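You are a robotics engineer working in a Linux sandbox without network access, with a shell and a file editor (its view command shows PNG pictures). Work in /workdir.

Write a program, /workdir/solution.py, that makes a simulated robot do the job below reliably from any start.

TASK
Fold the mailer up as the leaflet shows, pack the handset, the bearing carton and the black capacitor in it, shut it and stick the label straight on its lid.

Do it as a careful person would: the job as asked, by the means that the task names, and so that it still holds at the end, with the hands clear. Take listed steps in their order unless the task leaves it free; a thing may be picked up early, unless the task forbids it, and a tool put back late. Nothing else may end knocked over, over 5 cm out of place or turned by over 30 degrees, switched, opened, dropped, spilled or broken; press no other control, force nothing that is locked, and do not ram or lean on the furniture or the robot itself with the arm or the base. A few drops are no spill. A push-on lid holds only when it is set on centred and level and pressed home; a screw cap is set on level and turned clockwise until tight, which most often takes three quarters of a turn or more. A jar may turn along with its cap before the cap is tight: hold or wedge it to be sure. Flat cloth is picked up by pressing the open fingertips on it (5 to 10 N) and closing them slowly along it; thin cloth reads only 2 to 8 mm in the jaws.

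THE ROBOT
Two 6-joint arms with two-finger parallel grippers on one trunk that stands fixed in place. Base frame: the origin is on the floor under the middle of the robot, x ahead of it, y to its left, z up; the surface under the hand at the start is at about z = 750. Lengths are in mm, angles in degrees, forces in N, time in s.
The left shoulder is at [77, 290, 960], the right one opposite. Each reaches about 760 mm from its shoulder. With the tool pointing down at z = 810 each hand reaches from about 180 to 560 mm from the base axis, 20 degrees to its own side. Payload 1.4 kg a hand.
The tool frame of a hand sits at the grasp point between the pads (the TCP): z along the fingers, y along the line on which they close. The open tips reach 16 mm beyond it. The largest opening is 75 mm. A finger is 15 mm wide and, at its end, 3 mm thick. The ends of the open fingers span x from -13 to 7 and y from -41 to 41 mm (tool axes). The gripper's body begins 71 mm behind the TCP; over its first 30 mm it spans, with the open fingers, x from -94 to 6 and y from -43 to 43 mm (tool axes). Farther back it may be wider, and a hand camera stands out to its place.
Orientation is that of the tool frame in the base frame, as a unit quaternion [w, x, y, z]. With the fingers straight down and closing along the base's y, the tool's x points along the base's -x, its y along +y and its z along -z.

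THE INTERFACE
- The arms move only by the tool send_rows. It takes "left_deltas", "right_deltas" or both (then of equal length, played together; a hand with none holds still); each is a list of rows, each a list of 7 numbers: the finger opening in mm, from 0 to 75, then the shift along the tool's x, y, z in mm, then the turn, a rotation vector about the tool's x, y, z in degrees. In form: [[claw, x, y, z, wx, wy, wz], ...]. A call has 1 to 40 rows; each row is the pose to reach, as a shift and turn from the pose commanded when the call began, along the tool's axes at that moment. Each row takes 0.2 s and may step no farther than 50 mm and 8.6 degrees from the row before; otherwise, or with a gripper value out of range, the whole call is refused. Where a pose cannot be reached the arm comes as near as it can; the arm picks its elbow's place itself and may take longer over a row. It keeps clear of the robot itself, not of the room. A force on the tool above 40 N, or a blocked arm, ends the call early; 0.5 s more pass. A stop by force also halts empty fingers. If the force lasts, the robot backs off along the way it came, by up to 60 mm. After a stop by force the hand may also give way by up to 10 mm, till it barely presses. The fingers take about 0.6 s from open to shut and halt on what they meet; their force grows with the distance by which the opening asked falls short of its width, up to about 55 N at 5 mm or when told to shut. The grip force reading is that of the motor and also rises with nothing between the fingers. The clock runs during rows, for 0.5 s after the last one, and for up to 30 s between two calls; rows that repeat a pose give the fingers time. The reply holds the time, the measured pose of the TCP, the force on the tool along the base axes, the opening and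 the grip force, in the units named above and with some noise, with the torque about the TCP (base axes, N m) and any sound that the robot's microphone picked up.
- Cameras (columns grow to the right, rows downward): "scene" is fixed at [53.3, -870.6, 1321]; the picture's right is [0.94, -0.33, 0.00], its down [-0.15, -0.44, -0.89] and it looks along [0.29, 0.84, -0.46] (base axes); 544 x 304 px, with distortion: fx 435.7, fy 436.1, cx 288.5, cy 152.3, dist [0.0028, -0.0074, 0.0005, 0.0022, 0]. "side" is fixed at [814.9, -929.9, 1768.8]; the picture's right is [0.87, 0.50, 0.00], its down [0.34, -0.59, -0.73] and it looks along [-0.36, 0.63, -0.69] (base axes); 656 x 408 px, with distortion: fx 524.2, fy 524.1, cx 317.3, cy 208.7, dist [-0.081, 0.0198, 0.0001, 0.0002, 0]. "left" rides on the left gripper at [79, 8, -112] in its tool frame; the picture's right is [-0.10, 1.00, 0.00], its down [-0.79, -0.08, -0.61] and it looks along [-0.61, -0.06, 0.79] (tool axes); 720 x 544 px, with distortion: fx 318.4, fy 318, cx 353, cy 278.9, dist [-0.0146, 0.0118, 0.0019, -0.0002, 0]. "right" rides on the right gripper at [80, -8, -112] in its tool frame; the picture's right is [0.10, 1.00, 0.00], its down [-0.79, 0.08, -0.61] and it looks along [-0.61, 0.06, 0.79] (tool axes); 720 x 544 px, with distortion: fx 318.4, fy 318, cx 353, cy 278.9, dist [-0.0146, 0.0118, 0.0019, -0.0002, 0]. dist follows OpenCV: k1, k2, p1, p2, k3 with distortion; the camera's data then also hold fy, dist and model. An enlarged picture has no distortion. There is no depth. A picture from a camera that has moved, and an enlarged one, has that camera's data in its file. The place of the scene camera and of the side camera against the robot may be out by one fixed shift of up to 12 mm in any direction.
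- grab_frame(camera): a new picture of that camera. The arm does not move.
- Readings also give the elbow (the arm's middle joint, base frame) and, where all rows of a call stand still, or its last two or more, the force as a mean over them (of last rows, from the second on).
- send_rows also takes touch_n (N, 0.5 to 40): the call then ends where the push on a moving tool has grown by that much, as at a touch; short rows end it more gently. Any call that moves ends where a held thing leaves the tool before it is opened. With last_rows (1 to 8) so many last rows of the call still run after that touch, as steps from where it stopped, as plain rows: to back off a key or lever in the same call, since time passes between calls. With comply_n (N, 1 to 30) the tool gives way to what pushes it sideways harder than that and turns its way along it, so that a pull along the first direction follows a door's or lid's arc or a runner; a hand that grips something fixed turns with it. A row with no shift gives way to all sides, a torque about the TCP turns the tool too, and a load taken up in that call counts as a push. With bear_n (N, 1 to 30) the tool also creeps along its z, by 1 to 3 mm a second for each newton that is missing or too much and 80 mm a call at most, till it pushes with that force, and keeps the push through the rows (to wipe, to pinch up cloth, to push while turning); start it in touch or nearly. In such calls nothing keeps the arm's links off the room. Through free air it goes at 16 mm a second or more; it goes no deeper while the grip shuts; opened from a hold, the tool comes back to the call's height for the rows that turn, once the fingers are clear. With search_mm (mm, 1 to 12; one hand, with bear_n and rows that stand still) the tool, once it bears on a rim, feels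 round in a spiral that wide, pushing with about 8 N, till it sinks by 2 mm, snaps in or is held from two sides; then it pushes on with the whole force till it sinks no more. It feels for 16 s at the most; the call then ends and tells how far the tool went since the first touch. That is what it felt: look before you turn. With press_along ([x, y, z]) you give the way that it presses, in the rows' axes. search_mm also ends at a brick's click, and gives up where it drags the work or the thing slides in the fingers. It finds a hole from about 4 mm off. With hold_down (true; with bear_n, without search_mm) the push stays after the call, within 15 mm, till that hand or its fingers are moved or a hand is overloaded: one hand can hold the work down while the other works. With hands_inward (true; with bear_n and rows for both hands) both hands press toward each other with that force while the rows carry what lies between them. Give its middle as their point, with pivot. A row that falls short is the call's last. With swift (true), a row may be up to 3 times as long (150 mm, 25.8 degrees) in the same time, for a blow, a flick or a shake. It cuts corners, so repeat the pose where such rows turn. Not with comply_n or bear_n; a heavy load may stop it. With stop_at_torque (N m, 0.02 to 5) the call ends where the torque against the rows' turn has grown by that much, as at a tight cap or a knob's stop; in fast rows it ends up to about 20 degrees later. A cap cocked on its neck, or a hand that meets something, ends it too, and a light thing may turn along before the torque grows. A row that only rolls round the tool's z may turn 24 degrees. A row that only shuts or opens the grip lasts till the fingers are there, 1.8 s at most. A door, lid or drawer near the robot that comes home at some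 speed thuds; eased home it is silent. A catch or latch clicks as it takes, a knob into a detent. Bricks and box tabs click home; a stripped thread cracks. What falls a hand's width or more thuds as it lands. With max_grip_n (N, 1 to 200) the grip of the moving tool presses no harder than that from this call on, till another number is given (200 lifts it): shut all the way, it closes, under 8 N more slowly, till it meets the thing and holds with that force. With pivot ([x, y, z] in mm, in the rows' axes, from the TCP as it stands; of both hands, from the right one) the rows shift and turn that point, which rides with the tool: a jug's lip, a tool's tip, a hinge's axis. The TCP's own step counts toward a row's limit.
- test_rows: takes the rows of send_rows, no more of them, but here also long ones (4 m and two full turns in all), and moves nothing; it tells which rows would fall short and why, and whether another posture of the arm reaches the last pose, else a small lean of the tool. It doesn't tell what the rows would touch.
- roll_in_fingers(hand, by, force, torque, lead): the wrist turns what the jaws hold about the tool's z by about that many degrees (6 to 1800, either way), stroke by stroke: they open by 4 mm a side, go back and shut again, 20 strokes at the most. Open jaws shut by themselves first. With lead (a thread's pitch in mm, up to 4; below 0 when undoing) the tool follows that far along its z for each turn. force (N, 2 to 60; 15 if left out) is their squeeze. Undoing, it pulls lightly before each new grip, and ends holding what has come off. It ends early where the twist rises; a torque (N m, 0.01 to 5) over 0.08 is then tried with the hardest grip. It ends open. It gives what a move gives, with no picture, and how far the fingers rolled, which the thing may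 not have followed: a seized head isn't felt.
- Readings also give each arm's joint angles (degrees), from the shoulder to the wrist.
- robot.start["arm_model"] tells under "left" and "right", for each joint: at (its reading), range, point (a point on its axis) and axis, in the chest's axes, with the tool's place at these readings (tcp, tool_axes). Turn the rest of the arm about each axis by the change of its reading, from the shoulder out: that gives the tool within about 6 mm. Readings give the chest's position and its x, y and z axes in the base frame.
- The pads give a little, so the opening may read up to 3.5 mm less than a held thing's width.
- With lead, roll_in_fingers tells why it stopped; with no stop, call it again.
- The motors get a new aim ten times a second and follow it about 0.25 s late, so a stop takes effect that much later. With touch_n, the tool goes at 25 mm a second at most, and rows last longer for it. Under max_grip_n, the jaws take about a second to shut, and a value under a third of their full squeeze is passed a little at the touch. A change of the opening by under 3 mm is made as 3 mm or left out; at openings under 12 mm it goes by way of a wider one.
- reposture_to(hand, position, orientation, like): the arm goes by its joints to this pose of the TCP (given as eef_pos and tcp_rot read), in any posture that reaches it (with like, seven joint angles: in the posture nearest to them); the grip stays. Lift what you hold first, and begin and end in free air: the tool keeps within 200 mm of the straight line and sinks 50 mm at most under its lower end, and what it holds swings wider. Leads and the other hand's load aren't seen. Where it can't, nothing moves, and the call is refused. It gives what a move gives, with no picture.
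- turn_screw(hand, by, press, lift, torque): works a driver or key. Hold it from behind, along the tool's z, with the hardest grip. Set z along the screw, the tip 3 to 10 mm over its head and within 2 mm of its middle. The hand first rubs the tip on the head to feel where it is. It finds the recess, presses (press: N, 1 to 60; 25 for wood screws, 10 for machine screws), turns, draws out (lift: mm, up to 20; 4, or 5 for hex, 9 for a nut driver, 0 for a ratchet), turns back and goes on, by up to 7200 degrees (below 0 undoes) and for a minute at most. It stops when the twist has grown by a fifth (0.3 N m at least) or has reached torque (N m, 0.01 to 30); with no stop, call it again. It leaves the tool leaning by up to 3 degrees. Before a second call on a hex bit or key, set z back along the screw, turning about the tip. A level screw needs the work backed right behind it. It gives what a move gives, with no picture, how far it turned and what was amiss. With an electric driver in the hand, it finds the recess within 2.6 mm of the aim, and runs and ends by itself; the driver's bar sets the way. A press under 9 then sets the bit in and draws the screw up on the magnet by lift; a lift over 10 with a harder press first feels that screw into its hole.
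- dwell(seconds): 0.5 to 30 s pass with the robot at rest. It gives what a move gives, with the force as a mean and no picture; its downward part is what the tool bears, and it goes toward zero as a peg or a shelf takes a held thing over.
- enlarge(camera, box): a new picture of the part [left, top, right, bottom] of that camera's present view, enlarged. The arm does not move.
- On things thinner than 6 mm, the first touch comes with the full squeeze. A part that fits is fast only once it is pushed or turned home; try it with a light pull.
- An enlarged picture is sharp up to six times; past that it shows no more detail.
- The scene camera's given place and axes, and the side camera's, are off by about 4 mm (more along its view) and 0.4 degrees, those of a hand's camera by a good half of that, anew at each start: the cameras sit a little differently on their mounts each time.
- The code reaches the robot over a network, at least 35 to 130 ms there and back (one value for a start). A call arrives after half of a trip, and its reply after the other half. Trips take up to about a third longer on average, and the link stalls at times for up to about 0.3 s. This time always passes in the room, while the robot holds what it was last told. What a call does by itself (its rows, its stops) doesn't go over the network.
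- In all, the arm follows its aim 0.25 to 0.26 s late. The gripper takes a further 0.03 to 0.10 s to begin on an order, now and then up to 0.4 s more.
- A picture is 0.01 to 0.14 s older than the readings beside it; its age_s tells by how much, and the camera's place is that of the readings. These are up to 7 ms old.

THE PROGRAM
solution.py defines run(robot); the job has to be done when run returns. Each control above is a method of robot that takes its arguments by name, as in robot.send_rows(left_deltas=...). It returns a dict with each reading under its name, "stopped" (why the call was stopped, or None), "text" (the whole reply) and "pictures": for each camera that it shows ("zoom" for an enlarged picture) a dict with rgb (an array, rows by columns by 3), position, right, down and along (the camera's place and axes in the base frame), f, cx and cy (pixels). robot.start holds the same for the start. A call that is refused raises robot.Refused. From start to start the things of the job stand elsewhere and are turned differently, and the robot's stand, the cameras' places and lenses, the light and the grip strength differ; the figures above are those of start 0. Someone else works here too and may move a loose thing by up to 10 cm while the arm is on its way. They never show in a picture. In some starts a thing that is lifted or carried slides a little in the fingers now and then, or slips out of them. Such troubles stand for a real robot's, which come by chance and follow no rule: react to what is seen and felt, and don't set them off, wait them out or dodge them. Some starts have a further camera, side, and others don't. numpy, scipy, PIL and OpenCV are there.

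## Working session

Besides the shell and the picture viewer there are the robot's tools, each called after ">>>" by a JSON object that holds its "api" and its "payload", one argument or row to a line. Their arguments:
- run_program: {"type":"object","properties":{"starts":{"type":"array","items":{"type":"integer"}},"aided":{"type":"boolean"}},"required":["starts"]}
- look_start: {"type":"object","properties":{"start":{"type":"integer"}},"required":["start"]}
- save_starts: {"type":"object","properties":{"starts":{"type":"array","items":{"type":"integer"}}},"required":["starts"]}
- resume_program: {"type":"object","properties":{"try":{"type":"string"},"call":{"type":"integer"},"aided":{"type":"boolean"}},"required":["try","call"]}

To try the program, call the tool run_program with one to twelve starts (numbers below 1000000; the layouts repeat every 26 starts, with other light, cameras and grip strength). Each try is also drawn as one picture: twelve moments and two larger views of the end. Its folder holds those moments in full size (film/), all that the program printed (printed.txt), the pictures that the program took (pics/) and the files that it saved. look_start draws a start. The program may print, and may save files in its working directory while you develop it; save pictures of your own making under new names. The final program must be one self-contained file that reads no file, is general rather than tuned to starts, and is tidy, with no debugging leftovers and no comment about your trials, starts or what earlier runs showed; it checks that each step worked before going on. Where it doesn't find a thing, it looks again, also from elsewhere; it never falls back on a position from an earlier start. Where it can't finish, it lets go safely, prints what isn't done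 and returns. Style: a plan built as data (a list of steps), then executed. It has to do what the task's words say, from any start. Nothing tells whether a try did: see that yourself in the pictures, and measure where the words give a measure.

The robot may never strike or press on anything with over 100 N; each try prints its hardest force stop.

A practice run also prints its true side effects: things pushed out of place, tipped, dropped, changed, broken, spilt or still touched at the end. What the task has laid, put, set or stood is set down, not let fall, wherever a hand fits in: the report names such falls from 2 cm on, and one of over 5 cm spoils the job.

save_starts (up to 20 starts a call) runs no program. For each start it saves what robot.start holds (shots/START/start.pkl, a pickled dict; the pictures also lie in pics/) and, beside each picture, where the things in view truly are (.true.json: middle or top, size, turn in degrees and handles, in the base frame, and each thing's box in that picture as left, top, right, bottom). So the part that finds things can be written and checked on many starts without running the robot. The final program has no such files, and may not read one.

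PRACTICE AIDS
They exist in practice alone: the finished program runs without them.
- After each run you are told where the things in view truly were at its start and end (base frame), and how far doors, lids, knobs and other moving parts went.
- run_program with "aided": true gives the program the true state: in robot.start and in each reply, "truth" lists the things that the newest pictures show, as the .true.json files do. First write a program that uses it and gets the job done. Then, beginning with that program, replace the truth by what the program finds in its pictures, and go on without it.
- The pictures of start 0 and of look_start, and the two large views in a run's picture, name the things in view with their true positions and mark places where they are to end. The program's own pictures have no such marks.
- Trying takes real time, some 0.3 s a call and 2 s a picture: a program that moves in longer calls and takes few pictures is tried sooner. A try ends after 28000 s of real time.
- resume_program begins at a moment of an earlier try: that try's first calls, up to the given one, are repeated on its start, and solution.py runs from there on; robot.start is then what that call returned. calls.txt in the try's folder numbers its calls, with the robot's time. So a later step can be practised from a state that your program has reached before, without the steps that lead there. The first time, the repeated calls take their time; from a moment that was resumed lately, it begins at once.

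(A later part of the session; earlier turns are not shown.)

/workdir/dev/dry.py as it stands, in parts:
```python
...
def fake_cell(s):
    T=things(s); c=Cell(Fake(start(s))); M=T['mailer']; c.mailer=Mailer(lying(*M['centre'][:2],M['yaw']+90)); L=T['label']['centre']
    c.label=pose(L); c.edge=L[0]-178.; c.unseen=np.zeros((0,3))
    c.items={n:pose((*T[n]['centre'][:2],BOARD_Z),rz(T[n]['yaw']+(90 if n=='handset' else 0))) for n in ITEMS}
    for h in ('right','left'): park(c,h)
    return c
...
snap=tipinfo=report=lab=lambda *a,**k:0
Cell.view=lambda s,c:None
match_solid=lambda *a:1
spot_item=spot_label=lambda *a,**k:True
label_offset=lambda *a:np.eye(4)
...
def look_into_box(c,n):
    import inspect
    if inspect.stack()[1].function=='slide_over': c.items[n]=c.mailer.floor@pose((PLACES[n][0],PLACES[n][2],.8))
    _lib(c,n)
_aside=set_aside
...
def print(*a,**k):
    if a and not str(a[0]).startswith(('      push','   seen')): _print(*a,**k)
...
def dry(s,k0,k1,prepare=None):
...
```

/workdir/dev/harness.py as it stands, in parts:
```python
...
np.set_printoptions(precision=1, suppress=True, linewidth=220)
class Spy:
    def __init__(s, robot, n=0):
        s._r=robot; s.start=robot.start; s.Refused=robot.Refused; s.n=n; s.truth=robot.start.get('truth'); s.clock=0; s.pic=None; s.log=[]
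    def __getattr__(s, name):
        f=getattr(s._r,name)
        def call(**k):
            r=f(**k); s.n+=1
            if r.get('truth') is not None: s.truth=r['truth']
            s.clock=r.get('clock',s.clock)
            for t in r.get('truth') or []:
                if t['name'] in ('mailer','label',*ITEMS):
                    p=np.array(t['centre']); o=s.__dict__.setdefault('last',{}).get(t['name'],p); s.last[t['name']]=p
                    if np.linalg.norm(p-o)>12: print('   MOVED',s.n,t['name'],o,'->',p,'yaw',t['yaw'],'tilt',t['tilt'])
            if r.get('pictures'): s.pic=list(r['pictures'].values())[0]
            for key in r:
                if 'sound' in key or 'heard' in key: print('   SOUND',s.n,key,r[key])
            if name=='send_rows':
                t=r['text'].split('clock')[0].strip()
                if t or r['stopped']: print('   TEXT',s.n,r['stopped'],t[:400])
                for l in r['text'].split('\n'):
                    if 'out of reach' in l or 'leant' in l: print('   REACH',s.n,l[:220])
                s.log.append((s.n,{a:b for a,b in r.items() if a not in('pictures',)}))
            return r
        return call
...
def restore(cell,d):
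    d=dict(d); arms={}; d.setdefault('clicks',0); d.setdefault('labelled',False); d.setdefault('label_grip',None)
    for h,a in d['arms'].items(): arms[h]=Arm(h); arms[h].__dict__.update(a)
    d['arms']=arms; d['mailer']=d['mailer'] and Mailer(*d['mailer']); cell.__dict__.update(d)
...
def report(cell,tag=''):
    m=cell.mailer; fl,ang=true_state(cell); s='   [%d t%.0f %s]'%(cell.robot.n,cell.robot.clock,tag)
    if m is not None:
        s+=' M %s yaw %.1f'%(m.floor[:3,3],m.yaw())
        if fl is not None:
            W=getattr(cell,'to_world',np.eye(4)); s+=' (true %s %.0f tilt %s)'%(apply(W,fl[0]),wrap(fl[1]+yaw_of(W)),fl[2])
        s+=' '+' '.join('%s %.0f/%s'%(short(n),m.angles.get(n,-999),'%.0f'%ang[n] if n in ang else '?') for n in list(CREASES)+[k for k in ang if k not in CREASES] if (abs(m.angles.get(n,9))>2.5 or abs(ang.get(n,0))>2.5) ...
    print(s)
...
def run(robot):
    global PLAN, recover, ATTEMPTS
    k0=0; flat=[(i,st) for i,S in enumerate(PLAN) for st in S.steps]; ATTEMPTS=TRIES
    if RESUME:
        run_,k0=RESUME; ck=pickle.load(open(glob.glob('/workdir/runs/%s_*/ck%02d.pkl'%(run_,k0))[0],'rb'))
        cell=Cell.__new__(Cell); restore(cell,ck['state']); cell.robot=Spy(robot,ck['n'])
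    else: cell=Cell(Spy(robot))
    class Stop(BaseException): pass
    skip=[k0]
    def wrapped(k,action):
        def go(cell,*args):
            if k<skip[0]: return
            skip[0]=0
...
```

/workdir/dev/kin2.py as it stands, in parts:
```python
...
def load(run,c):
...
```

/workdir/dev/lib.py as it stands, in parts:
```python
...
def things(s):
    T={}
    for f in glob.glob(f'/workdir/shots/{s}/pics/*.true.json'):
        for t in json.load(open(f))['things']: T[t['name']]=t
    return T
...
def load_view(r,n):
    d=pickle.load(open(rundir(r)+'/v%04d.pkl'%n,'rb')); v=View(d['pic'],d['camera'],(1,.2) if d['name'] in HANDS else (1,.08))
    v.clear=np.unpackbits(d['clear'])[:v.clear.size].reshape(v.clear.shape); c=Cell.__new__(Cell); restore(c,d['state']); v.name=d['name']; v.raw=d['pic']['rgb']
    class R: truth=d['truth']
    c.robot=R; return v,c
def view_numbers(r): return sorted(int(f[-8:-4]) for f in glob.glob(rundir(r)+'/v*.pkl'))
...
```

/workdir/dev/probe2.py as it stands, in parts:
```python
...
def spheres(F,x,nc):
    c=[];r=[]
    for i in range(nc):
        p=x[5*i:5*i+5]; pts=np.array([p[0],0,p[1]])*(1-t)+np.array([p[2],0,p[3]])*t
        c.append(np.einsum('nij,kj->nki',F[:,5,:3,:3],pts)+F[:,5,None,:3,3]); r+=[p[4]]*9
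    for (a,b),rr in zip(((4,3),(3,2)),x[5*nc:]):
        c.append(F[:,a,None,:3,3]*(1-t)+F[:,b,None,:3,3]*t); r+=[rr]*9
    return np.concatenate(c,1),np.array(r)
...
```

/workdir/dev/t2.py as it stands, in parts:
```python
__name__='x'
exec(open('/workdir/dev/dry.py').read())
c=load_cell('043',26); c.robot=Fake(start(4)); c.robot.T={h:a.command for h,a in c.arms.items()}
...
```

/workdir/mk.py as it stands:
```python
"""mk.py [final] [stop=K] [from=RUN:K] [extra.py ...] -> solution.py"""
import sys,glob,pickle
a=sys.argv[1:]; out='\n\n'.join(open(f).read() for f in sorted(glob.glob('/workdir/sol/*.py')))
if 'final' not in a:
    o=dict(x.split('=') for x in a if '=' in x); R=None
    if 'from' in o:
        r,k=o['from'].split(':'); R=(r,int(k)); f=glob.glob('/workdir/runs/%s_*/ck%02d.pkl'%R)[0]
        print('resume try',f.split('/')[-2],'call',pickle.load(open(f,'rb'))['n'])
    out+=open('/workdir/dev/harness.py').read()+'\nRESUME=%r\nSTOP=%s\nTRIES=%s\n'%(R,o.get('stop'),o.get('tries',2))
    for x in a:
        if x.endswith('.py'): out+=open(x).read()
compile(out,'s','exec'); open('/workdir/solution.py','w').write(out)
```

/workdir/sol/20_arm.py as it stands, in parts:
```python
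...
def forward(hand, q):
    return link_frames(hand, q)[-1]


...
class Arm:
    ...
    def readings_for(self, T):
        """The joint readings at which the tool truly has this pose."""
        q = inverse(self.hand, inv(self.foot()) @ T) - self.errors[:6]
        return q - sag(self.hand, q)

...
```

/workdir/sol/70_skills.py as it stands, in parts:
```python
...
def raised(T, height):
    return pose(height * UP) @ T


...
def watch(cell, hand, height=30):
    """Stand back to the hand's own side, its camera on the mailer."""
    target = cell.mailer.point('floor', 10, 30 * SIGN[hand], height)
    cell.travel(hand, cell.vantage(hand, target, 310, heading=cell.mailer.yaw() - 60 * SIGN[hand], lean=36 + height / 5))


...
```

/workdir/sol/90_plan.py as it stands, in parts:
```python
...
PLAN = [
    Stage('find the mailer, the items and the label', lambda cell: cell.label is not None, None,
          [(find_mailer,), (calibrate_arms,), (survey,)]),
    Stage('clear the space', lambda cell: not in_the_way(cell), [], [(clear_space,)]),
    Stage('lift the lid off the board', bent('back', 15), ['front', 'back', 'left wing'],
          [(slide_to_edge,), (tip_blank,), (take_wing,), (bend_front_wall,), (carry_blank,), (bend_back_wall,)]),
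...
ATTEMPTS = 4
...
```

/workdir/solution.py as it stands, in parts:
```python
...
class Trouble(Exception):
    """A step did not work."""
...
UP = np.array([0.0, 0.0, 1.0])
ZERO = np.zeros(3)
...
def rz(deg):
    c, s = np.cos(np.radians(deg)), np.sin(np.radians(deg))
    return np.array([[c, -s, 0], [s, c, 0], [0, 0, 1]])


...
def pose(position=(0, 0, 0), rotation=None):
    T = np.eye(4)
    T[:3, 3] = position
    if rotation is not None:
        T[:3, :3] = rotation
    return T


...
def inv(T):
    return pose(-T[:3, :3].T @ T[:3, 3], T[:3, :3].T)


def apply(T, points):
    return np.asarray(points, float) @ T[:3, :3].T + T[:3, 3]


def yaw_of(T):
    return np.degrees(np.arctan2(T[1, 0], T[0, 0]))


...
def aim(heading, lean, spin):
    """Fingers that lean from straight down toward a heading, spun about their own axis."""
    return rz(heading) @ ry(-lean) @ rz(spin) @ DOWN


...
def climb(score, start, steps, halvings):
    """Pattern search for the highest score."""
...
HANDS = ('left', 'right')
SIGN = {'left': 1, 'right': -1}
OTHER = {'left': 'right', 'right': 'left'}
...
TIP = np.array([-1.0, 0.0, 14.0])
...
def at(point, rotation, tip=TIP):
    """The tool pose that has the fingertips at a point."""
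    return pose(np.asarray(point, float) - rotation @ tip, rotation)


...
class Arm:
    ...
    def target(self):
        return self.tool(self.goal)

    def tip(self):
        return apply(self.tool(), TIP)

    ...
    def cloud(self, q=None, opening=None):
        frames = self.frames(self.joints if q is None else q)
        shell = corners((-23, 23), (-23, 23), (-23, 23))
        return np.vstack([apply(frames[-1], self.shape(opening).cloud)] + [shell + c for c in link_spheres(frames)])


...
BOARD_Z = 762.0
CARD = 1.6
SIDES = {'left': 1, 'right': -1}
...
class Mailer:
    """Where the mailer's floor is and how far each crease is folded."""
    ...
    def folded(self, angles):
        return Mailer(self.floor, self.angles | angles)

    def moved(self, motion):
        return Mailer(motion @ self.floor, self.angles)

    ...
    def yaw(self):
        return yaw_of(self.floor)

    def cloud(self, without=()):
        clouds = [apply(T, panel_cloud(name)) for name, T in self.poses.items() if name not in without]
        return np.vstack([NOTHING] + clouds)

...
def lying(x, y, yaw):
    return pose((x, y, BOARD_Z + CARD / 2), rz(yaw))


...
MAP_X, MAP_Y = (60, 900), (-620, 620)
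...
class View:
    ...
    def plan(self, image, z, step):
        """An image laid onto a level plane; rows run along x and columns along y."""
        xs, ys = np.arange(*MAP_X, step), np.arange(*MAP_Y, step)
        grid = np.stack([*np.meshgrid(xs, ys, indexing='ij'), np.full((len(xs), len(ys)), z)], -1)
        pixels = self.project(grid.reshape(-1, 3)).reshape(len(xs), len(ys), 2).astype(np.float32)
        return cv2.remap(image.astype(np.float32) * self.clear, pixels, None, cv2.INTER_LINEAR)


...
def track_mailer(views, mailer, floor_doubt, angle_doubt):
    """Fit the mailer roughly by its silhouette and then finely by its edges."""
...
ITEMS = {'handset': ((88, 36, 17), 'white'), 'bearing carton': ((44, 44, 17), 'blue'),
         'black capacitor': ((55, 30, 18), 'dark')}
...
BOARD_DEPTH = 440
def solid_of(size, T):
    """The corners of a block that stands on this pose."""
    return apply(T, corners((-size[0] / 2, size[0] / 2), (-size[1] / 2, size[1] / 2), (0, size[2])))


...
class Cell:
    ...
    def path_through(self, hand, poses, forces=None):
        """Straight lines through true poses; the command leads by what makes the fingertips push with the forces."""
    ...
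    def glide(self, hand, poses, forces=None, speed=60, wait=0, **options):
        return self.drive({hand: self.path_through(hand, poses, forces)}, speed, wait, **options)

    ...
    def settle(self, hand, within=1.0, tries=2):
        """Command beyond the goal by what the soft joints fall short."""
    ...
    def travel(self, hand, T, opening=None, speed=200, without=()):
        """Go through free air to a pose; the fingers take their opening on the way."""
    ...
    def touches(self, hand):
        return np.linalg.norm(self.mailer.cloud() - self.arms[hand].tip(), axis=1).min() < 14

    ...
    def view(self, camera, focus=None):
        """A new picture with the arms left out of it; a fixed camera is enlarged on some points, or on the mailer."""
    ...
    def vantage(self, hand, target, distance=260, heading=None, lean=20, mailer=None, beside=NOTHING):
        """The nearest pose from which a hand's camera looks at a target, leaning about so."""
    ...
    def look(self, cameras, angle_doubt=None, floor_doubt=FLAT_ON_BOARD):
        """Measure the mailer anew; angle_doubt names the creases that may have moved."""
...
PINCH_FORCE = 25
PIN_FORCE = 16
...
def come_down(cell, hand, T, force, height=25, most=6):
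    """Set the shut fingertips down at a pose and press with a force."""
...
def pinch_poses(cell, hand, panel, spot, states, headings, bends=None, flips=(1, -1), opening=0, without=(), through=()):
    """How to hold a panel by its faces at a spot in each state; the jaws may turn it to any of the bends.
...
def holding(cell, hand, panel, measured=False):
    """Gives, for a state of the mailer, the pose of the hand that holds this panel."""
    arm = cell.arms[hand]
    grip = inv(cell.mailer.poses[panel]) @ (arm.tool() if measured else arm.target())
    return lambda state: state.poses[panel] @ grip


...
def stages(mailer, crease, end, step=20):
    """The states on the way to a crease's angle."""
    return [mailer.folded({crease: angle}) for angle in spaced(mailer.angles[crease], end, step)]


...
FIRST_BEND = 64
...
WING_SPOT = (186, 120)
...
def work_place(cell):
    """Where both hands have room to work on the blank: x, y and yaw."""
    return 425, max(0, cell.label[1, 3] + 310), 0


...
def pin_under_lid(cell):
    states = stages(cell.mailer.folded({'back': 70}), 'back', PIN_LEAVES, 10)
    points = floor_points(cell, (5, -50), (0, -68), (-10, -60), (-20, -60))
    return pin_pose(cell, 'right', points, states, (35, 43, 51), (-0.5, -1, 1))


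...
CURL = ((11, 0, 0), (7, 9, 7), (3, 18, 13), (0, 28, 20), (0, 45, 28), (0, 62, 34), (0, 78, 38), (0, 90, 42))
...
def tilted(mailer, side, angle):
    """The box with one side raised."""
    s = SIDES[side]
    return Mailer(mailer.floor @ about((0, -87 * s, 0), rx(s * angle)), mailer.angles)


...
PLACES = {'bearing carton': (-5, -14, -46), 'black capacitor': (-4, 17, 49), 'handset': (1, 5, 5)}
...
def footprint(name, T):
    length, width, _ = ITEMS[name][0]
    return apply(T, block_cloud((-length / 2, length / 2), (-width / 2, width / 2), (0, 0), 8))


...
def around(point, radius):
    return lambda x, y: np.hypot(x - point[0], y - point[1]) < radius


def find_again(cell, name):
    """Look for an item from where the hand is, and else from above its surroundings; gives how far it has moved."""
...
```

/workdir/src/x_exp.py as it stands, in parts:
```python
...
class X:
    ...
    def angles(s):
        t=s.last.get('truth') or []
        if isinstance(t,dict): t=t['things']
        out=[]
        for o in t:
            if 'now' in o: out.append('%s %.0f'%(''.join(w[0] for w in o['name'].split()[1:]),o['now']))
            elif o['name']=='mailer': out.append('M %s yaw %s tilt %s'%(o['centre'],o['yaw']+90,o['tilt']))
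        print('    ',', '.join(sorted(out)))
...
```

View /workdir/dev/m.png

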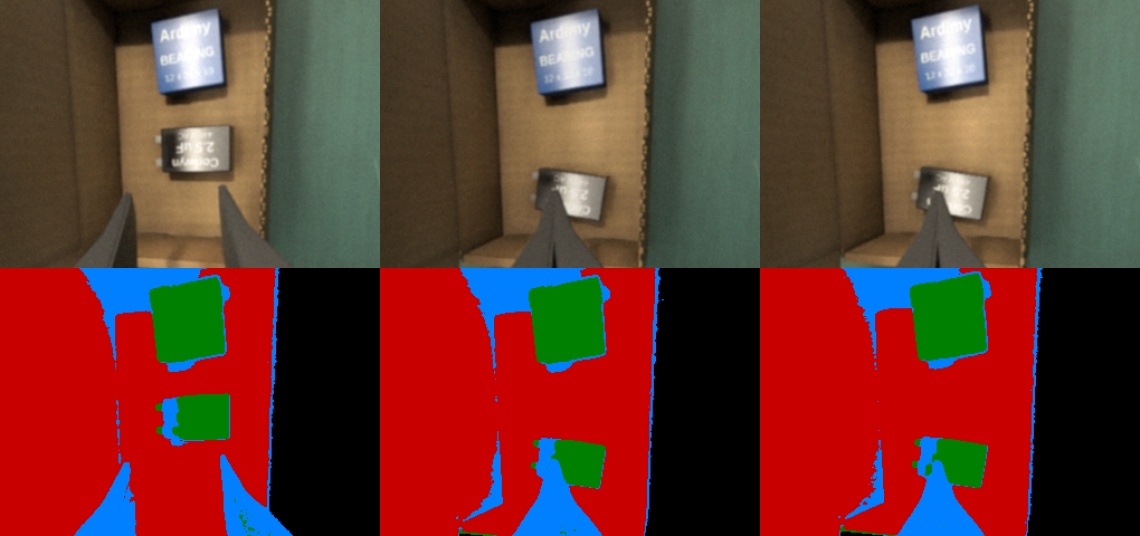

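```bash
cd /workdir && cp -r sol sol_bak_ctx10 && cat > dev/ed.py <<'E'
import glob
def sub(old,new,count=1):
    hits=[f for f in sorted(glob.glob('/workdir/sol/*.py')) if old in open(f).read()]
    assert len(hits)==1,(old,hits)
    s=open(hits[0]).read(); assert count==0 or s.count(old)==count,(old,s.count(old))
    open(hits[0],'w').write(s.replace(old,new))
E
cat > dev/e1.py <<'E'
from ed import sub
sub("""        self.card = (a + b > 0.22) & (a > 0) & (bright > 0.4 * level)
""","""        brown = (a + b > 0.22) & (a > 0)
        self.card = brown & (bright > 0.4 * level)
""")
sub("self.thing = ~self.board & ~self.card","self.thing = ~self.board & ~(brown & (bright > 0.22 * level))")
sub("BOARD_DEPTH = 440\n","BOARD_DEPTH = 440\nWALL_GAP = 150      # a wall may stand so far beyond the board's left end\n")
sub("""def find_board_edge(views, y):""",'''def refind_block(views, size, T):
    """The pose of a block that is about where it should be, and how well it matches."""
    place = lambda p: T @ pose((p[0], p[1], 0), rz(p[2]))
    score = lambda p: match_solid(views, 'thing', solid_of(size, place(p)))
    found, value = climb(score, max(product(range(-16, 17, 8), range(-16, 17, 8), (-14, 0, 14)), key=score), (4, 4, 6), 5)
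    return place(found), value


def find_board_end(view):
    """The farthest y at which the board is seen."""
    return MAP_Y[0] + 3 * np.flatnonzero(view.plan(view.board, BOARD_Z, 3).sum(0) > 20).max(initial=0)


def find_board_edge(views, y):''')
sub("""        self.edge = None
""","""        self.edge = None
        self.end = 400.0                # the board reaches at least this far to the left
""")
sub("""                 np.linalg.norm(high[:, None] - spheres, axis=2).min(initial=70) - 40]""",
"""                 np.linalg.norm(high[:, None] - spheres, axis=2).min(initial=70) - 40,
                 self.end + WALL_GAP - max(vertices[:, 1].max(), spheres[:, 1].max() + 40)]""")
sub("How far a hand is from the points, the board and the robot's stand, up to 30 mm.","How far a hand is from the points, the board, the walls and the robot's stand, up to 30 mm.")
sub("""        self.mailer, left, share = track_mailer(views, self.mailer, floor_doubt, angle_doubt or {})
        if share < 0.4:
            raise Trouble('the mailer is not where it should be')
        return left""","""        believed = self.mailer.level() if floor_doubt[2] <= 1 else self.mailer
        mailer, share = track_mailer(views, believed, floor_doubt, angle_doubt or {})
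        if share < 0.4:
            raise Trouble('the mailer is not where it should be')
        self.mailer = mailer""")
sub("""    left = np.sqrt(np.diag(np.linalg.inv(certainty)))[6:]
    return mailer, dict(zip(names, left)), found.sum() / max(len(found), 100)""","""    return mailer, found.sum() / max(len(found), 100)""")
sub("Returns the mailer, what doubt is left for each of those creases, and the share of edges found.","Returns the mailer and the share of its edges that were found.")
sub("seen, _, share = fit_mailer","seen, share = fit_mailer")
sub("(45, 30, 20, 12, 8, 5, 3, 3))[2] > 0.6","(45, 30, 20, 12, 8, 5, 3, 3))[1] > 0.6")
sub("""    def point(self, panel, x, y, z=0.0):""","""    def level(self):
        return Mailer(lying(*self.floor[:2, 3], self.yaw()), self.angles)

    def point(self, panel, x, y, z=0.0):""")
sub("    cell.mailer = Mailer(lying(*cell.mailer.floor[:2, 3], cell.mailer.yaw()), cell.mailer.angles)\n","    cell.mailer = cell.mailer.level()\n")
sub("""    floor = back @ cell.mailer.floor
    return Mailer(lying(*floor[:2, 3], yaw_of(floor)), cell.mailer.angles)""","""    return cell.mailer.moved(back).level()""")
sub("""    s = SIGN[hand]
    cell.travel(hand, at((330, 400 * s, 950), aim(0, 10, 0)))""","""    cell.travel(hand, at((330, min(400 * SIGN[hand], cell.end + 30), 950), aim(0, 10, 0)))""")
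sub("""            cell.mailer = Mailer(floor)
            return
        if hand:""","""            cell.mailer, cell.end = Mailer(floor), floor[1, 3] + 370
            return
        if hand:""")
sub("""        cell.edge = cell.edge or find_board_edge(views, y + 150)
""","""        cell.edge = cell.edge or find_board_edge(views, y + 150)
        cell.end = max(cell.end, find_board_end(views[-1]))
""")
sub("""    return lambda x, y: cell.edge - 10 < x < cell.edge + BOARD_DEPTH""","""    return lambda x, y: cell.edge - 10 < x < cell.edge + BOARD_DEPTH and y < cell.end + 20""")
sub("""    def approach(self,""","""    def pinches(self, hand):
        return self.arms[hand].opening == 0 and self.arms[hand].width > 0.6

    def approach(self,""")
sub("""        return np.linalg.norm(self.mailer.cloud() - self.arms[hand].tip(), axis=1).min() < 14""","""        tip = apply(self.arms[hand].target(), TIP)
        return np.linalg.norm(self.mailer.cloud() - tip, axis=1).min() < 14""")
# back wall
sub("""    states = stages(lowering[-1], 'back', FIRST_BEND, 12)[1:]
    cell.glide('left', [follow(state) for state in states], [3.4 * state.poses['lid'][:3, 2] for state in states])
    cell.mailer = states[-1]
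""","""    cell.mailer = lowering[-1]
    swing_wing(cell)
""")
sub("""def bend_back_wall(cell):""","""def swing_wing(cell):
    follow, states = holding(cell, 'left', 'left wing'), stages(cell.mailer, 'back', FIRST_BEND, 12)[1:]
    cell.glide('left', [follow(state) for state in states], [3.4 * state.poses['lid'][:3, 2] for state in states])
    cell.mailer = states[-1]


def bend_back_wall(cell):""")
sub("""def raise_back_wall(cell):""",'''def retake_wing(cell):
    """Take the wing again if it was lost while the lid was still low."""
    if not cell.pinches('left') and cell.mailer.angles['back'] < 50:
        states = stages(cell.mailer, 'back', FIRST_BEND, 22)
        bend = cell.mailer.angles['left wing'] + 12
        grip = pinch_poses(cell, 'left', 'left wing', WING_SPOT, states, range(-120, -39, 4), [bend], [-1], 50, ('other hand',))[1]
        come_down(cell, 'right', pin_under_lid(cell), PIN_FORCE)
        pinch(cell, 'left', grip, 50)
        cell.mailer = cell.mailer.folded({'left wing': bend})
        swing_wing(cell)


def raise_back_wall(cell):''')
sub("""    if cell.touches('left'):
        states, poses""","""    if cell.pinches('left'):
        states, poses""")
sub("""    cell.grip('left', 0, PINCH_FORCE + 10, 1.2)
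""","""    squeeze(cell, 'left', PINCH_FORCE + 10)
""")
sub("""def pinch(cell, hand, grip, opening=30):""","""def squeeze(cell, hand, force=PINCH_FORCE):
    cell.grip(hand, 0, force, 1.2)
    if not cell.pinches(hand):
        raise Trouble(f'the {hand} fingers miss the card')


def pinch(cell, hand, grip, opening=30):""")
sub("""    cell.grip(hand, 0, PINCH_FORCE, 1.2)
""","""    squeeze(cell, hand)
""")
sub("""    for squeeze in (7, 10, 7, 12):""","""    for force in (7, 10, 7, 12):""")
sub("-1.8 * squeeze * UP, 15, wait=0.6, max_grip_n=squeeze)","-1.8 * force * UP, 15, wait=0.6, max_grip_n=force)")
sub("[(raise_back_wall,)])","[(retake_wing,), (raise_back_wall,)])")
sub("""    cell.look([hand], {'front': 3})""","""    cell.look(HANDS, {'front': 3}, (4, 4, 0.3, 0.2, 0.2, 2.5))""")
# places
sub("""    return 425, max(0, cell.label[1, 3] + 310), 0""","""    return 425, max(np.clip(cell.end - 380, -50, 0), cell.label[1, 3] + 310), 0""")
sub("""    return 425, max(0, cell.label[1, 3] + 390), 0""","""    return 425, max(work_place(cell)[1], cell.label[1, 3] + 390), 0""")
sub("""    places = [pose((x, y, BOARD_Z), rz(yaw)) for x, y, yaw in product(range(330, 481, 30), range(180, 481, 30), (60, 90, 120))]
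    room = lambda T: min(things.query(footprint(name, T)[:, :2])[0].min(), T[0, 3] - cell.edge - 20, 55)
    for place in sorted(places, key=lambda T: abs(T[:2, 3] - (410, 300)).sum() / 20 - room(T))[:25]:""",
"""    places = [pose((x, y, BOARD_Z), rz(yaw)) for x, y, yaw in product(range(270, 511, 20), range(100, 481, 20), range(0, 180, 30))]

    def cost(T):
        points = footprint(name, T)[:, :2]
        room = min(things.query(points)[0].min(), 15 + min(points[:, 0].min() - cell.edge, cell.end - points[:, 1].max()), 50)
        return abs(T[:2, 3] - (410, 300)).sum() / 20 + abs(yaw_of(T) - 90) / 10 - room if room > 20 else np.inf

    for place in sorted((T for T in places if cost(T) < np.inf), key=cost)[:60]:""")
# items in the box
sub("""    middle = cell.mailer.point('floor', 0, 0, CARD / 2)
    cell.travel('left', cell.vantage('left', middle, 260, heading=cell.mailer.yaw(), lean=10))
    if not spot_item(cell, name, [cell.view('left')], around(middle, 80), middle[2]):
        raise Trouble(f'the {name} is not in the box')
""","""    middle = cell.mailer.point('floor', 0, 0, CARD / 2)
    cell.travel('left', cell.vantage('left', middle, 260, heading=cell.mailer.yaw(), lean=10), 75)
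    views = [cell.view('left')]
    T, match = refind_block(views, ITEMS[name][0], cell.items[name])
    if match > 0.5:
        cell.items[name] = T
    elif not spot_item(cell, name, views, around(middle, 80), middle[2]):
        find_again(cell, name)
        raise Trouble(f'the {name} is not in the box')
""")
sub("""        cell.glide('left', [beside, above], ZERO, 90)
""","""        cell.glide('left', [beside, above], ZERO, 90)
        cell.items[name] = pose((goal - y) * cell.mailer.floor[:3, 1]) @ cell.items[name]
""")
# tilt by sight
sub("""def roll_side(cell, side):""",'''def lift_flap(cell, side, follow):
    """Tilt the held box till its flap is seen high enough for a fingertip to get under it; gives the hand's tilt."""
    holder, box, tilt = OTHER[side], cell.mailer, CURL[0][0]
    cell.mailer = tilted(box, side, tilt).folded({f'{holder} outer': max(tilt / 2, box.angles[f'{holder} outer'])})
    height = lambda: cell.mailer.point(f'{side} inner', 0, 212 * SIDES[side])[2]
    wanted = height()
    cell.glide(holder, [follow(box)], ZERO)
    for _ in range(4):
        cell.glide(holder, [follow(tilted(box, side, tilt))], ZERO)
        cell.settle(holder)
        cell.look(HANDS, {'front': 3, f'{side} outer': 2}, (3, 3, 4, 4, 4, 2))
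        report(cell, 'tilt %.1f lack %.1f' % (tilt, wanted - height()))
        if height() > wanted - 6:
            return tilt
        tilt += min(5, (wanted - height()) / 5)
    raise Trouble(f'the {side} flap does not come off the board')


def roll_side(cell, side):''')
sub("""    cell.glide(holder, [follow(box), follow(states[0])], ZERO)
    cell.settle(holder)
    cell.mailer = states[0].folded({f'{holder} outer': max(CURL[0][0] / 2, box.angles[f'{holder} outer'])})
    cell.look(HANDS, {'front': 3}, (3, 3, 4, 4, 4, 2))
    poses =""","""    scale = lift_flap(cell, side, follow) / CURL[0][0]
    lowering = [follow(tilted(box, side, scale * tilt)) for tilt, _, _ in CURL[1:lowered + 1]]
    poses =""")
sub("""                holder: cell.path_through(holder, [follow(state) for state in states[1:lowered + 1]])}, 40)""","""                holder: cell.path_through(holder, lowering)}, 40)""")
E
cd dev && python3 e1.py && cd .. && python3 - <<'E'
import re
s=open('/workdir/dev/dry.py').read()
s=s.replace("c.edge=L[0]-178.;","c.edge=L[0]-178.; c.end=L[1]+760.;").replace("Cell.view=lambda s,c:None","Cell.view=lambda s,c:None\nrefind_block=lambda v,size,T:(T,1)\nCell.pinches=lambda s,h:s.arms[h].opening==0")
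s=s.replace("    if inspect.stack()[1].function=='slide_over': c.items[n]=c.mailer.floor@pose((PLACES[n][0],PLACES[n][2],.8))\n","")
open('/workdir/dev/dry.py','w').write(s)
s=open('/workdir/dev/harness.py').read()
s=s.replace("d.setdefault('clicks',0);","d.setdefault('clicks',0); d.setdefault('end',400. if d['label'] is None else d['label'][1,3]+760);").replace("'/workdir/runs/%s_*/ck%02d.pkl'","'/workdir/runs/%s/ck%02d.pkl'")
open('/workdir/dev/harness.py','w').write(s)
open('/workdir/mk.py','w').write('''"""mk.py [final] [stop=K] [from=RUNDIR:K] [extra.py ...] -> solution.py"""
import sys,glob,pickle,re
a=sys.argv[1:]; out='\\n\\n'.join(open(f).read() for f in sorted(glob.glob('/workdir/sol/*.py')))
if 'final' in a:
    out=''.join(l for l in out.splitlines(True) if not re.match(r"\\s+(snap\\(|tipinfo\\(|report\\(|print\\('   )",l))
else:
    o=dict(x.split('=') for x in a if '=' in x); R=None
    if 'from' in o:
        r,k=o['from'].split(':'); R=(r,int(k)); f='/workdir/runs/%s/ck%02d.pkl'%R
        print('resume try',r,'call',pickle.load(open(f,'rb'))['n'])
    out+=open('/workdir/dev/harness.py').read()+'\\nRESUME=%r\\nSTOP=%s\\nTRIES=%s\\n'%(R,o.get('stop'),o.get('tries',2))
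    for x in a:
        if x.endswith('.py'): out+=open(x).read()
compile(out,'s','exec'); open('/workdir/solution.py','w').write(out)
''')
E
sed -n 80,100p dev/dry.py
cat > dev/t1.py <<'E'
exec(open('/workdir/dev/lib.py').read())
for n,y in ((846,17),(861,49),(894,49)):
    v,c=load_view('076_start3',n); T,m=refind_block([v],ITEMS['black capacitor'][0],c.mailer.floor@pose((-4,y,.8))); print(n,apply(inv(c.mailer.floor),T[:3,3]),yaw_of(T)-c.mailer.yaw(),m)
    T,m=refind_block([v],ITEMS['bearing carton'][0],c.mailer.floor@pose((-4,-46,.8))); print(n,apply(inv(c.mailer.floor),T[:3,3]),yaw_of(T)-c.mailer.yaw(),m)
    T,m=refind_block([v],ITEMS['handset'][0],c.mailer.floor@pose((1,5,.8))); print(n,'hs',apply(inv(c.mailer.floor),T[:3,3]),yaw_of(T)-c.mailer.yaw(),m)
E
python3 dev/t1.py; grep -n -B1 -A8 "== 16" runs/076_start3/printed.txt | head -24 | cut -c1-200
```

```text
    return P
Cell.choose=choose
def draw(c,hand,T,cloud,opening,eye=(-500,-600,600),centre=None,W=500,f=1100):
    a=c.arms[hand]; centre=c.mailer.floor[:3,3]+(0,0,70) if centre is None else centre; z=-unit(eye); x=unit(np.cross(z,UP)); C=pose(centre+eye,np.array([x,np.cross(z,x),z]).T)
    v=View.__new__(View); v.camera=C; v.focal=np.array([f,f]); v.centre=np.array([W/2,W*.4]); v.lens=np.zeros(5); im=np.full((int(W*.8),W,3),255,np.uint8)
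    for P,col in ((SHELF,(200,200,200)),(cloud,(40,110,190)),(spaced((c.edge,-500,762),(c.edge,500,762),4),(0,160,0))):
        for u in v.project(P): cv2.circle(im,(int(u[0]),int(u[1])),1,col,-1)
    for part in a.shape(opening).parts: cv2.polylines(im,[cv2.convexHull(v.project(apply(T,part)).astype(np.int32))],True,(0,0,0),1)
    cv2.polylines(im,[v.project(np.array([F[:3,3] for F in a.frames(a.readings_for(T))[:5]])).astype(np.int32)],False,(200,0,0),2)
    return im
VERBOSE=False
FLAT=[(st[0].__name__,*st) for S in PLAN for st in S.steps]
def dry(s,k0,k1,prepare=None):
    t=time.time(); os.makedirs('/workdir/dev/st',exist_ok=True)
    if k0>3:
        f='/workdir/dev/st/%d_%d.pkl'%(s,k0)
        if not os.path.exists(f): print(s,'no state'); return
        c=Cell.__new__(Cell); st,clock=pickle.load(open(f,'rb')); restore(c,st); c.robot=Fake(start(s)); c.robot.clock=clock
        c.robot.T={h:a.command for h,a in c.arms.items()}; c.robot.w={h:a.width for h,a in c.arms.items()}
    else: c=fake_cell(s)
    if prepare: prepare(c)
846 [-12.2  18.2   0.8] 2.2500011809969807 0.5967395
846 [ -1.  -43.5   0.8] 4.375002203606666 0.66744053
846 hs [15.8 22.5  0.8] 2.2500011809969807 0.31813112
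861 [ 3.  48.5  0.8] -6.000003586731963 0.59565395
861 [ -1.5 -43.    0.8] 5.125002541912914 0.6801175
861 hs [-13.   19.7   0.8] -0.7500004149058375 0.10064648
894 [ 2.2 47.5  0.8] -5.249991827261891 0.5833716
894 [ -2.  -44.    0.8] 6.374986737331364 0.68256444
894 hs [ 18.8 -35.    0.8] 8.749980979285993 0.23253696
56-   [338 t342 real 91 cpu 1] M [439.4  -5.5 761.5] yaw 5.7 (true [439.5  -5.3 763. ] 6 tilt 0) front 90/89 back 87/86 lid 2/3 LFE 91/90 LBE 86/?
57:== 16 roll_side left (call 338)
58-   MOVED 341 mailer [449.  -4. 763.] -> [449.  -5. 778.] yaw -84.0 tilt 7
59-   [364 t359 upright] M [437.    1.3 761.3] yaw 5.5 (true [438.5  -3.3 763. ] 6 tilt 0) front 90/90 back 87/86 lid 2/3 LFE 91/90 LBE 86/84 LO 90/1 LT 59/? LI 30/?
60-   [364 ] l tip(m) [-5.5 53.3 92.4] miss [6.2 3.4 7.2] F [ 2.  -0.5  0.8] w 0.0
61-   [381 t372 squeezed] M [437.    1.3 761.3] yaw 5.5 (true [438.5  -0.3 763. ] 6 tilt 0) front 90/90 back 87/86 LFE 91/90 LBE 86/84 LO 90/1 LT 90/0 LI 90/-0
62-   [381 ] l tip(m) [-1.3 81.2 24.6] miss [1.  2.5 2.5] F [ 1.4 -2.8  1.1] w 1.5
63-   [384 t378 slid] M [437.    1.3 761.3] yaw 5.5 (true [436.5  -2.3 763. ] 5 tilt 0) front 90/92 back 87/86 LFE 91/90 LBE 86/84 LO 90/1 LT 90/0 LI 90/-0
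64-   [384 ] l tip(m) [-1.3 79.5  8.8] miss [0.9 4.3 4.3] F [-0.9 -0.6 10.5] w 2.0
65-   [393 t385 squeezed] M [437.    1.3 761.3] yaw 5.5 (true [437.5  -1.3 763. ] 5 tilt 0) front 90/90 back 87/? LFE 91/89 LBE 86/84 LO 90/0 LT 90/0 LI 90/-0
--
80-   [455 t422 real 53 cpu 1] M [437.6  -2.2 762.7] yaw 5.7 (true [438.5  -1.3 763. ] 6 tilt 0) front 88/89 back 87/86 lid 2/3 LFE 95/90 LBE 86/? LT -5/? LI 4/?
81:== 16 roll_side left (call 455)
82-   MOVED 458 mailer [448.   0. 763.] -> [448.   0. 778.] yaw -84.0 tilt 6
83-   MOVED 473 mailer [447.  -6. 775.] -> [447.   1. 764.] yaw -84.0 tilt 1
84-   [481 t441 upright] M [437.7   1.5 762.5] yaw 4.9 (true [437.5  -0.3 763. ] 6 tilt 0) front 88/90 back 87/? lid 2/3 LFE 95/90 LBE 86/90 LO 90/90 LT 19/33 LI 26/13
85-   [481 ] l tip(m) [-7.3 62.6 90.3] miss [ 5.4 -2.2  9. ] F [1.6 1.2 1.2] w 0.0
86-   [498 t454 squeezed] M [437.7   1.5 762.5] yaw 4.9 (true [438.5   0.7 763. ] 5 tilt 0) front 88/90 back 87/86 LFE 95/90 LBE 86/90 LO 90/90 LT 90/76 LI 90/104
87-   [498 ] l tip(m) [-1.5 82.9 24.9] miss [1.3 0.8 2.1] F [ 2.  -2.  -1.9] w 6.1
88-   SOUND 500 heard click, click
89-   [501 t461 slid] M [437.7   1.5 762.5] yaw 4.9 (true [438.5   0.7 763. ] 5 tilt 0) front 88/90 back 87/87 LFE 95/90 LBE 86/90 LO 90/90 LT 90/88 LI 90/92
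```

```bash
cd /workdir && cat > dev/e2.py <<'E'
from ed import sub
sub("if match > 0.5:\n        cell.items[name] = T\n    elif","if match > 0.45:\n        cell.items[name] = T\n    elif")
sub("max(0) < (54, 77)).all()","max(0) < (60, 79)).all()")
E
cd dev && python3 e2.py; cd ..; rm -f dev/st/*; (OMP_NUM_THREADS=1 python3 dev/dry.py 3 33 12 20 0 5 > /tmp/d1.txt 2>&1 &) ; cat > dev/t1.py <<'E'
exec(open('/workdir/dev/lib.py').read())
for r,a in (('076_start3',341),('076_start3',458)):
    ns=[n for n in view_numbers(r) if a<n<a+8]; V=[load_view(r,n) for n in ns]; c=V[0][1]; h=lambda m:m.point('left inner',0,212)[2]
    m,sh=track_mailer([v for v,_ in V],c.mailer,(3,3,4,4,4,2),{'front':3,'left outer':2})
    print(ns,[v.name for v,_ in V],h(c.mailer),h(m),sh,np.degrees(np.arccos(m.floor[2,2])),m.angles['left outer'],[(t['name'],t['centre'],t.get('now')) for t in c.robot.truth if 'left inner' in t['name'] or 'left outer' in t['name']])
E
OMP_NUM_THREADS=1 python3 dev/t1.py;  OMP_NUM_THREADS=1 python3 dev/dry.py 3 33 7 10 19 2 > /tmp/d2.txt 2>&1; sleep 20; cat /tmp/d1.txt /tmp/d2.txt | cut -c1-250
```

```text
[346, 347, 348] ['left', 'right', 'scene'] 817.8755895676115 800.5531998172293 0.7713936430317848 6.4182296618095664 0.6651638523472168 []
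[463, 464, 465] ['left', 'right', 'scene'] 817.9801456240618 806.8135627732855 0.7503136762860728 7.397823088364964 0.5068284718441529 []
    aside handset True [482. 153.] [410. 240.] 0
    aside black capacitor True [294.  61.] [510. 240.] 90
12 ok t546 cpu 52 [431.4 -50.  762.8] 0
    aside handset True [462. 212.] [410. 240.] 0
    aside black capacitor False [275. 238.] [410. 140.] 90
20 ok t584 cpu 56 [431.3 -65.7 762.8] -6
    aside handset False [257. 289.] [410. 260.] 90
0 ok t520 cpu 53 [424.9 -19.9 762.8] 0
    aside bearing carton True [278. 113.] [490. 280.] 90
5 ok t526 cpu 54 [424.9 -19.9 762.8] 0
    aside handset True [429. 160.] [490. 280.] 90
7 ok t538 cpu 51 [424.9 -19.9 762.8] 0
    aside bearing carton True [353. 157.] [350. 280.] 90
    aside black capacitor True [438. 197.] [330. 200.] 90
10 ok t544 cpu 56 [424.9 -19.9 762.8] 0
    aside handset True [433. 202.] [350. 280.] 90
19 ok t525 cpu 51 [424.9 -19.9 762.8] 0
    aside handset True [535. 362.] [510. 420.] 90
    aside bearing carton True [411. 329.] [410. 400.] 90
    aside black capacitor True [346. 245.] [330. 300.] 90
2 ok t585 cpu 51 [424.9 130.  762.8] 0
```

```bash
cd /workdir && python3 - <<'E'
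s=open('dev/harness.py').read()
s=s.replace("class Spy:","""import builtins
def print(*a,**k):
    t=' '.join(map(str,a))
    if LOGGING: open('detail.txt','a').write(t+'\\n')
    if not LOGGING or t.startswith(('Trying','Not done','The mailer','   label-lid')): builtins.print(t[:150] if LOGGING else t,**k)
LOGGING=False
class Spy:""",1).replace("    global PLAN, recover, ATTEMPTS\n","    global PLAN, recover, ATTEMPTS, LOGGING\n    LOGGING=True\n")
open('dev/harness.py','w').write(s)
E
cat > dev/t2.py <<'E'
import sys; sys.argv=sys.argv[:1]; __name__='x'
exec(open('/workdir/dev/dry.py').read())
import shutil
def prep(c):
    c.mailer=c.mailer.folded({'back':22,'left wing':12})
    for h in HANDS:
        a=c.arms[h]; a.opening=30; q=a.readings_for(raised(a.target(),100)); a.goal=a.joints=q; a.lead*=0; a.command=forward(h,q); c.robot.T[h]=a.command
        watch(c,h)
VERBOSE=False
for s in (2,12,0,7):
    for k in (11,12): shutil.copy('dev/st/%d_%d.pkl'%(s,k),'/tmp/k%d.pkl'%k)
    dry(s,10,11,prep)
    for k in (11,12): shutil.copy('/tmp/k%d.pkl'%k,'dev/st/%d_%d.pkl'%(s,k))
E
OMP_NUM_THREADS=1 python3 dev/t2.py 2>&1 | cut -c1-250; python3 mk.py tries=3
```

```text
2 ok t222 cpu 10 [431.6  50.  762.8] 0
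12 ok t199 cpu 11 [431.6 -50.  762.8] 0
0 FAILED 10 retake_wing the left hand has no room for its work ['retake_wing', 'pinch_poses', 'choose', 'choose'] [431.6 -30. ] 0
7 FAILED 10 retake_wing the left hand has no room for its work ['retake_wing', 'pinch_poses', 'choose', 'choose'] [431.6 -30. ] 0
```

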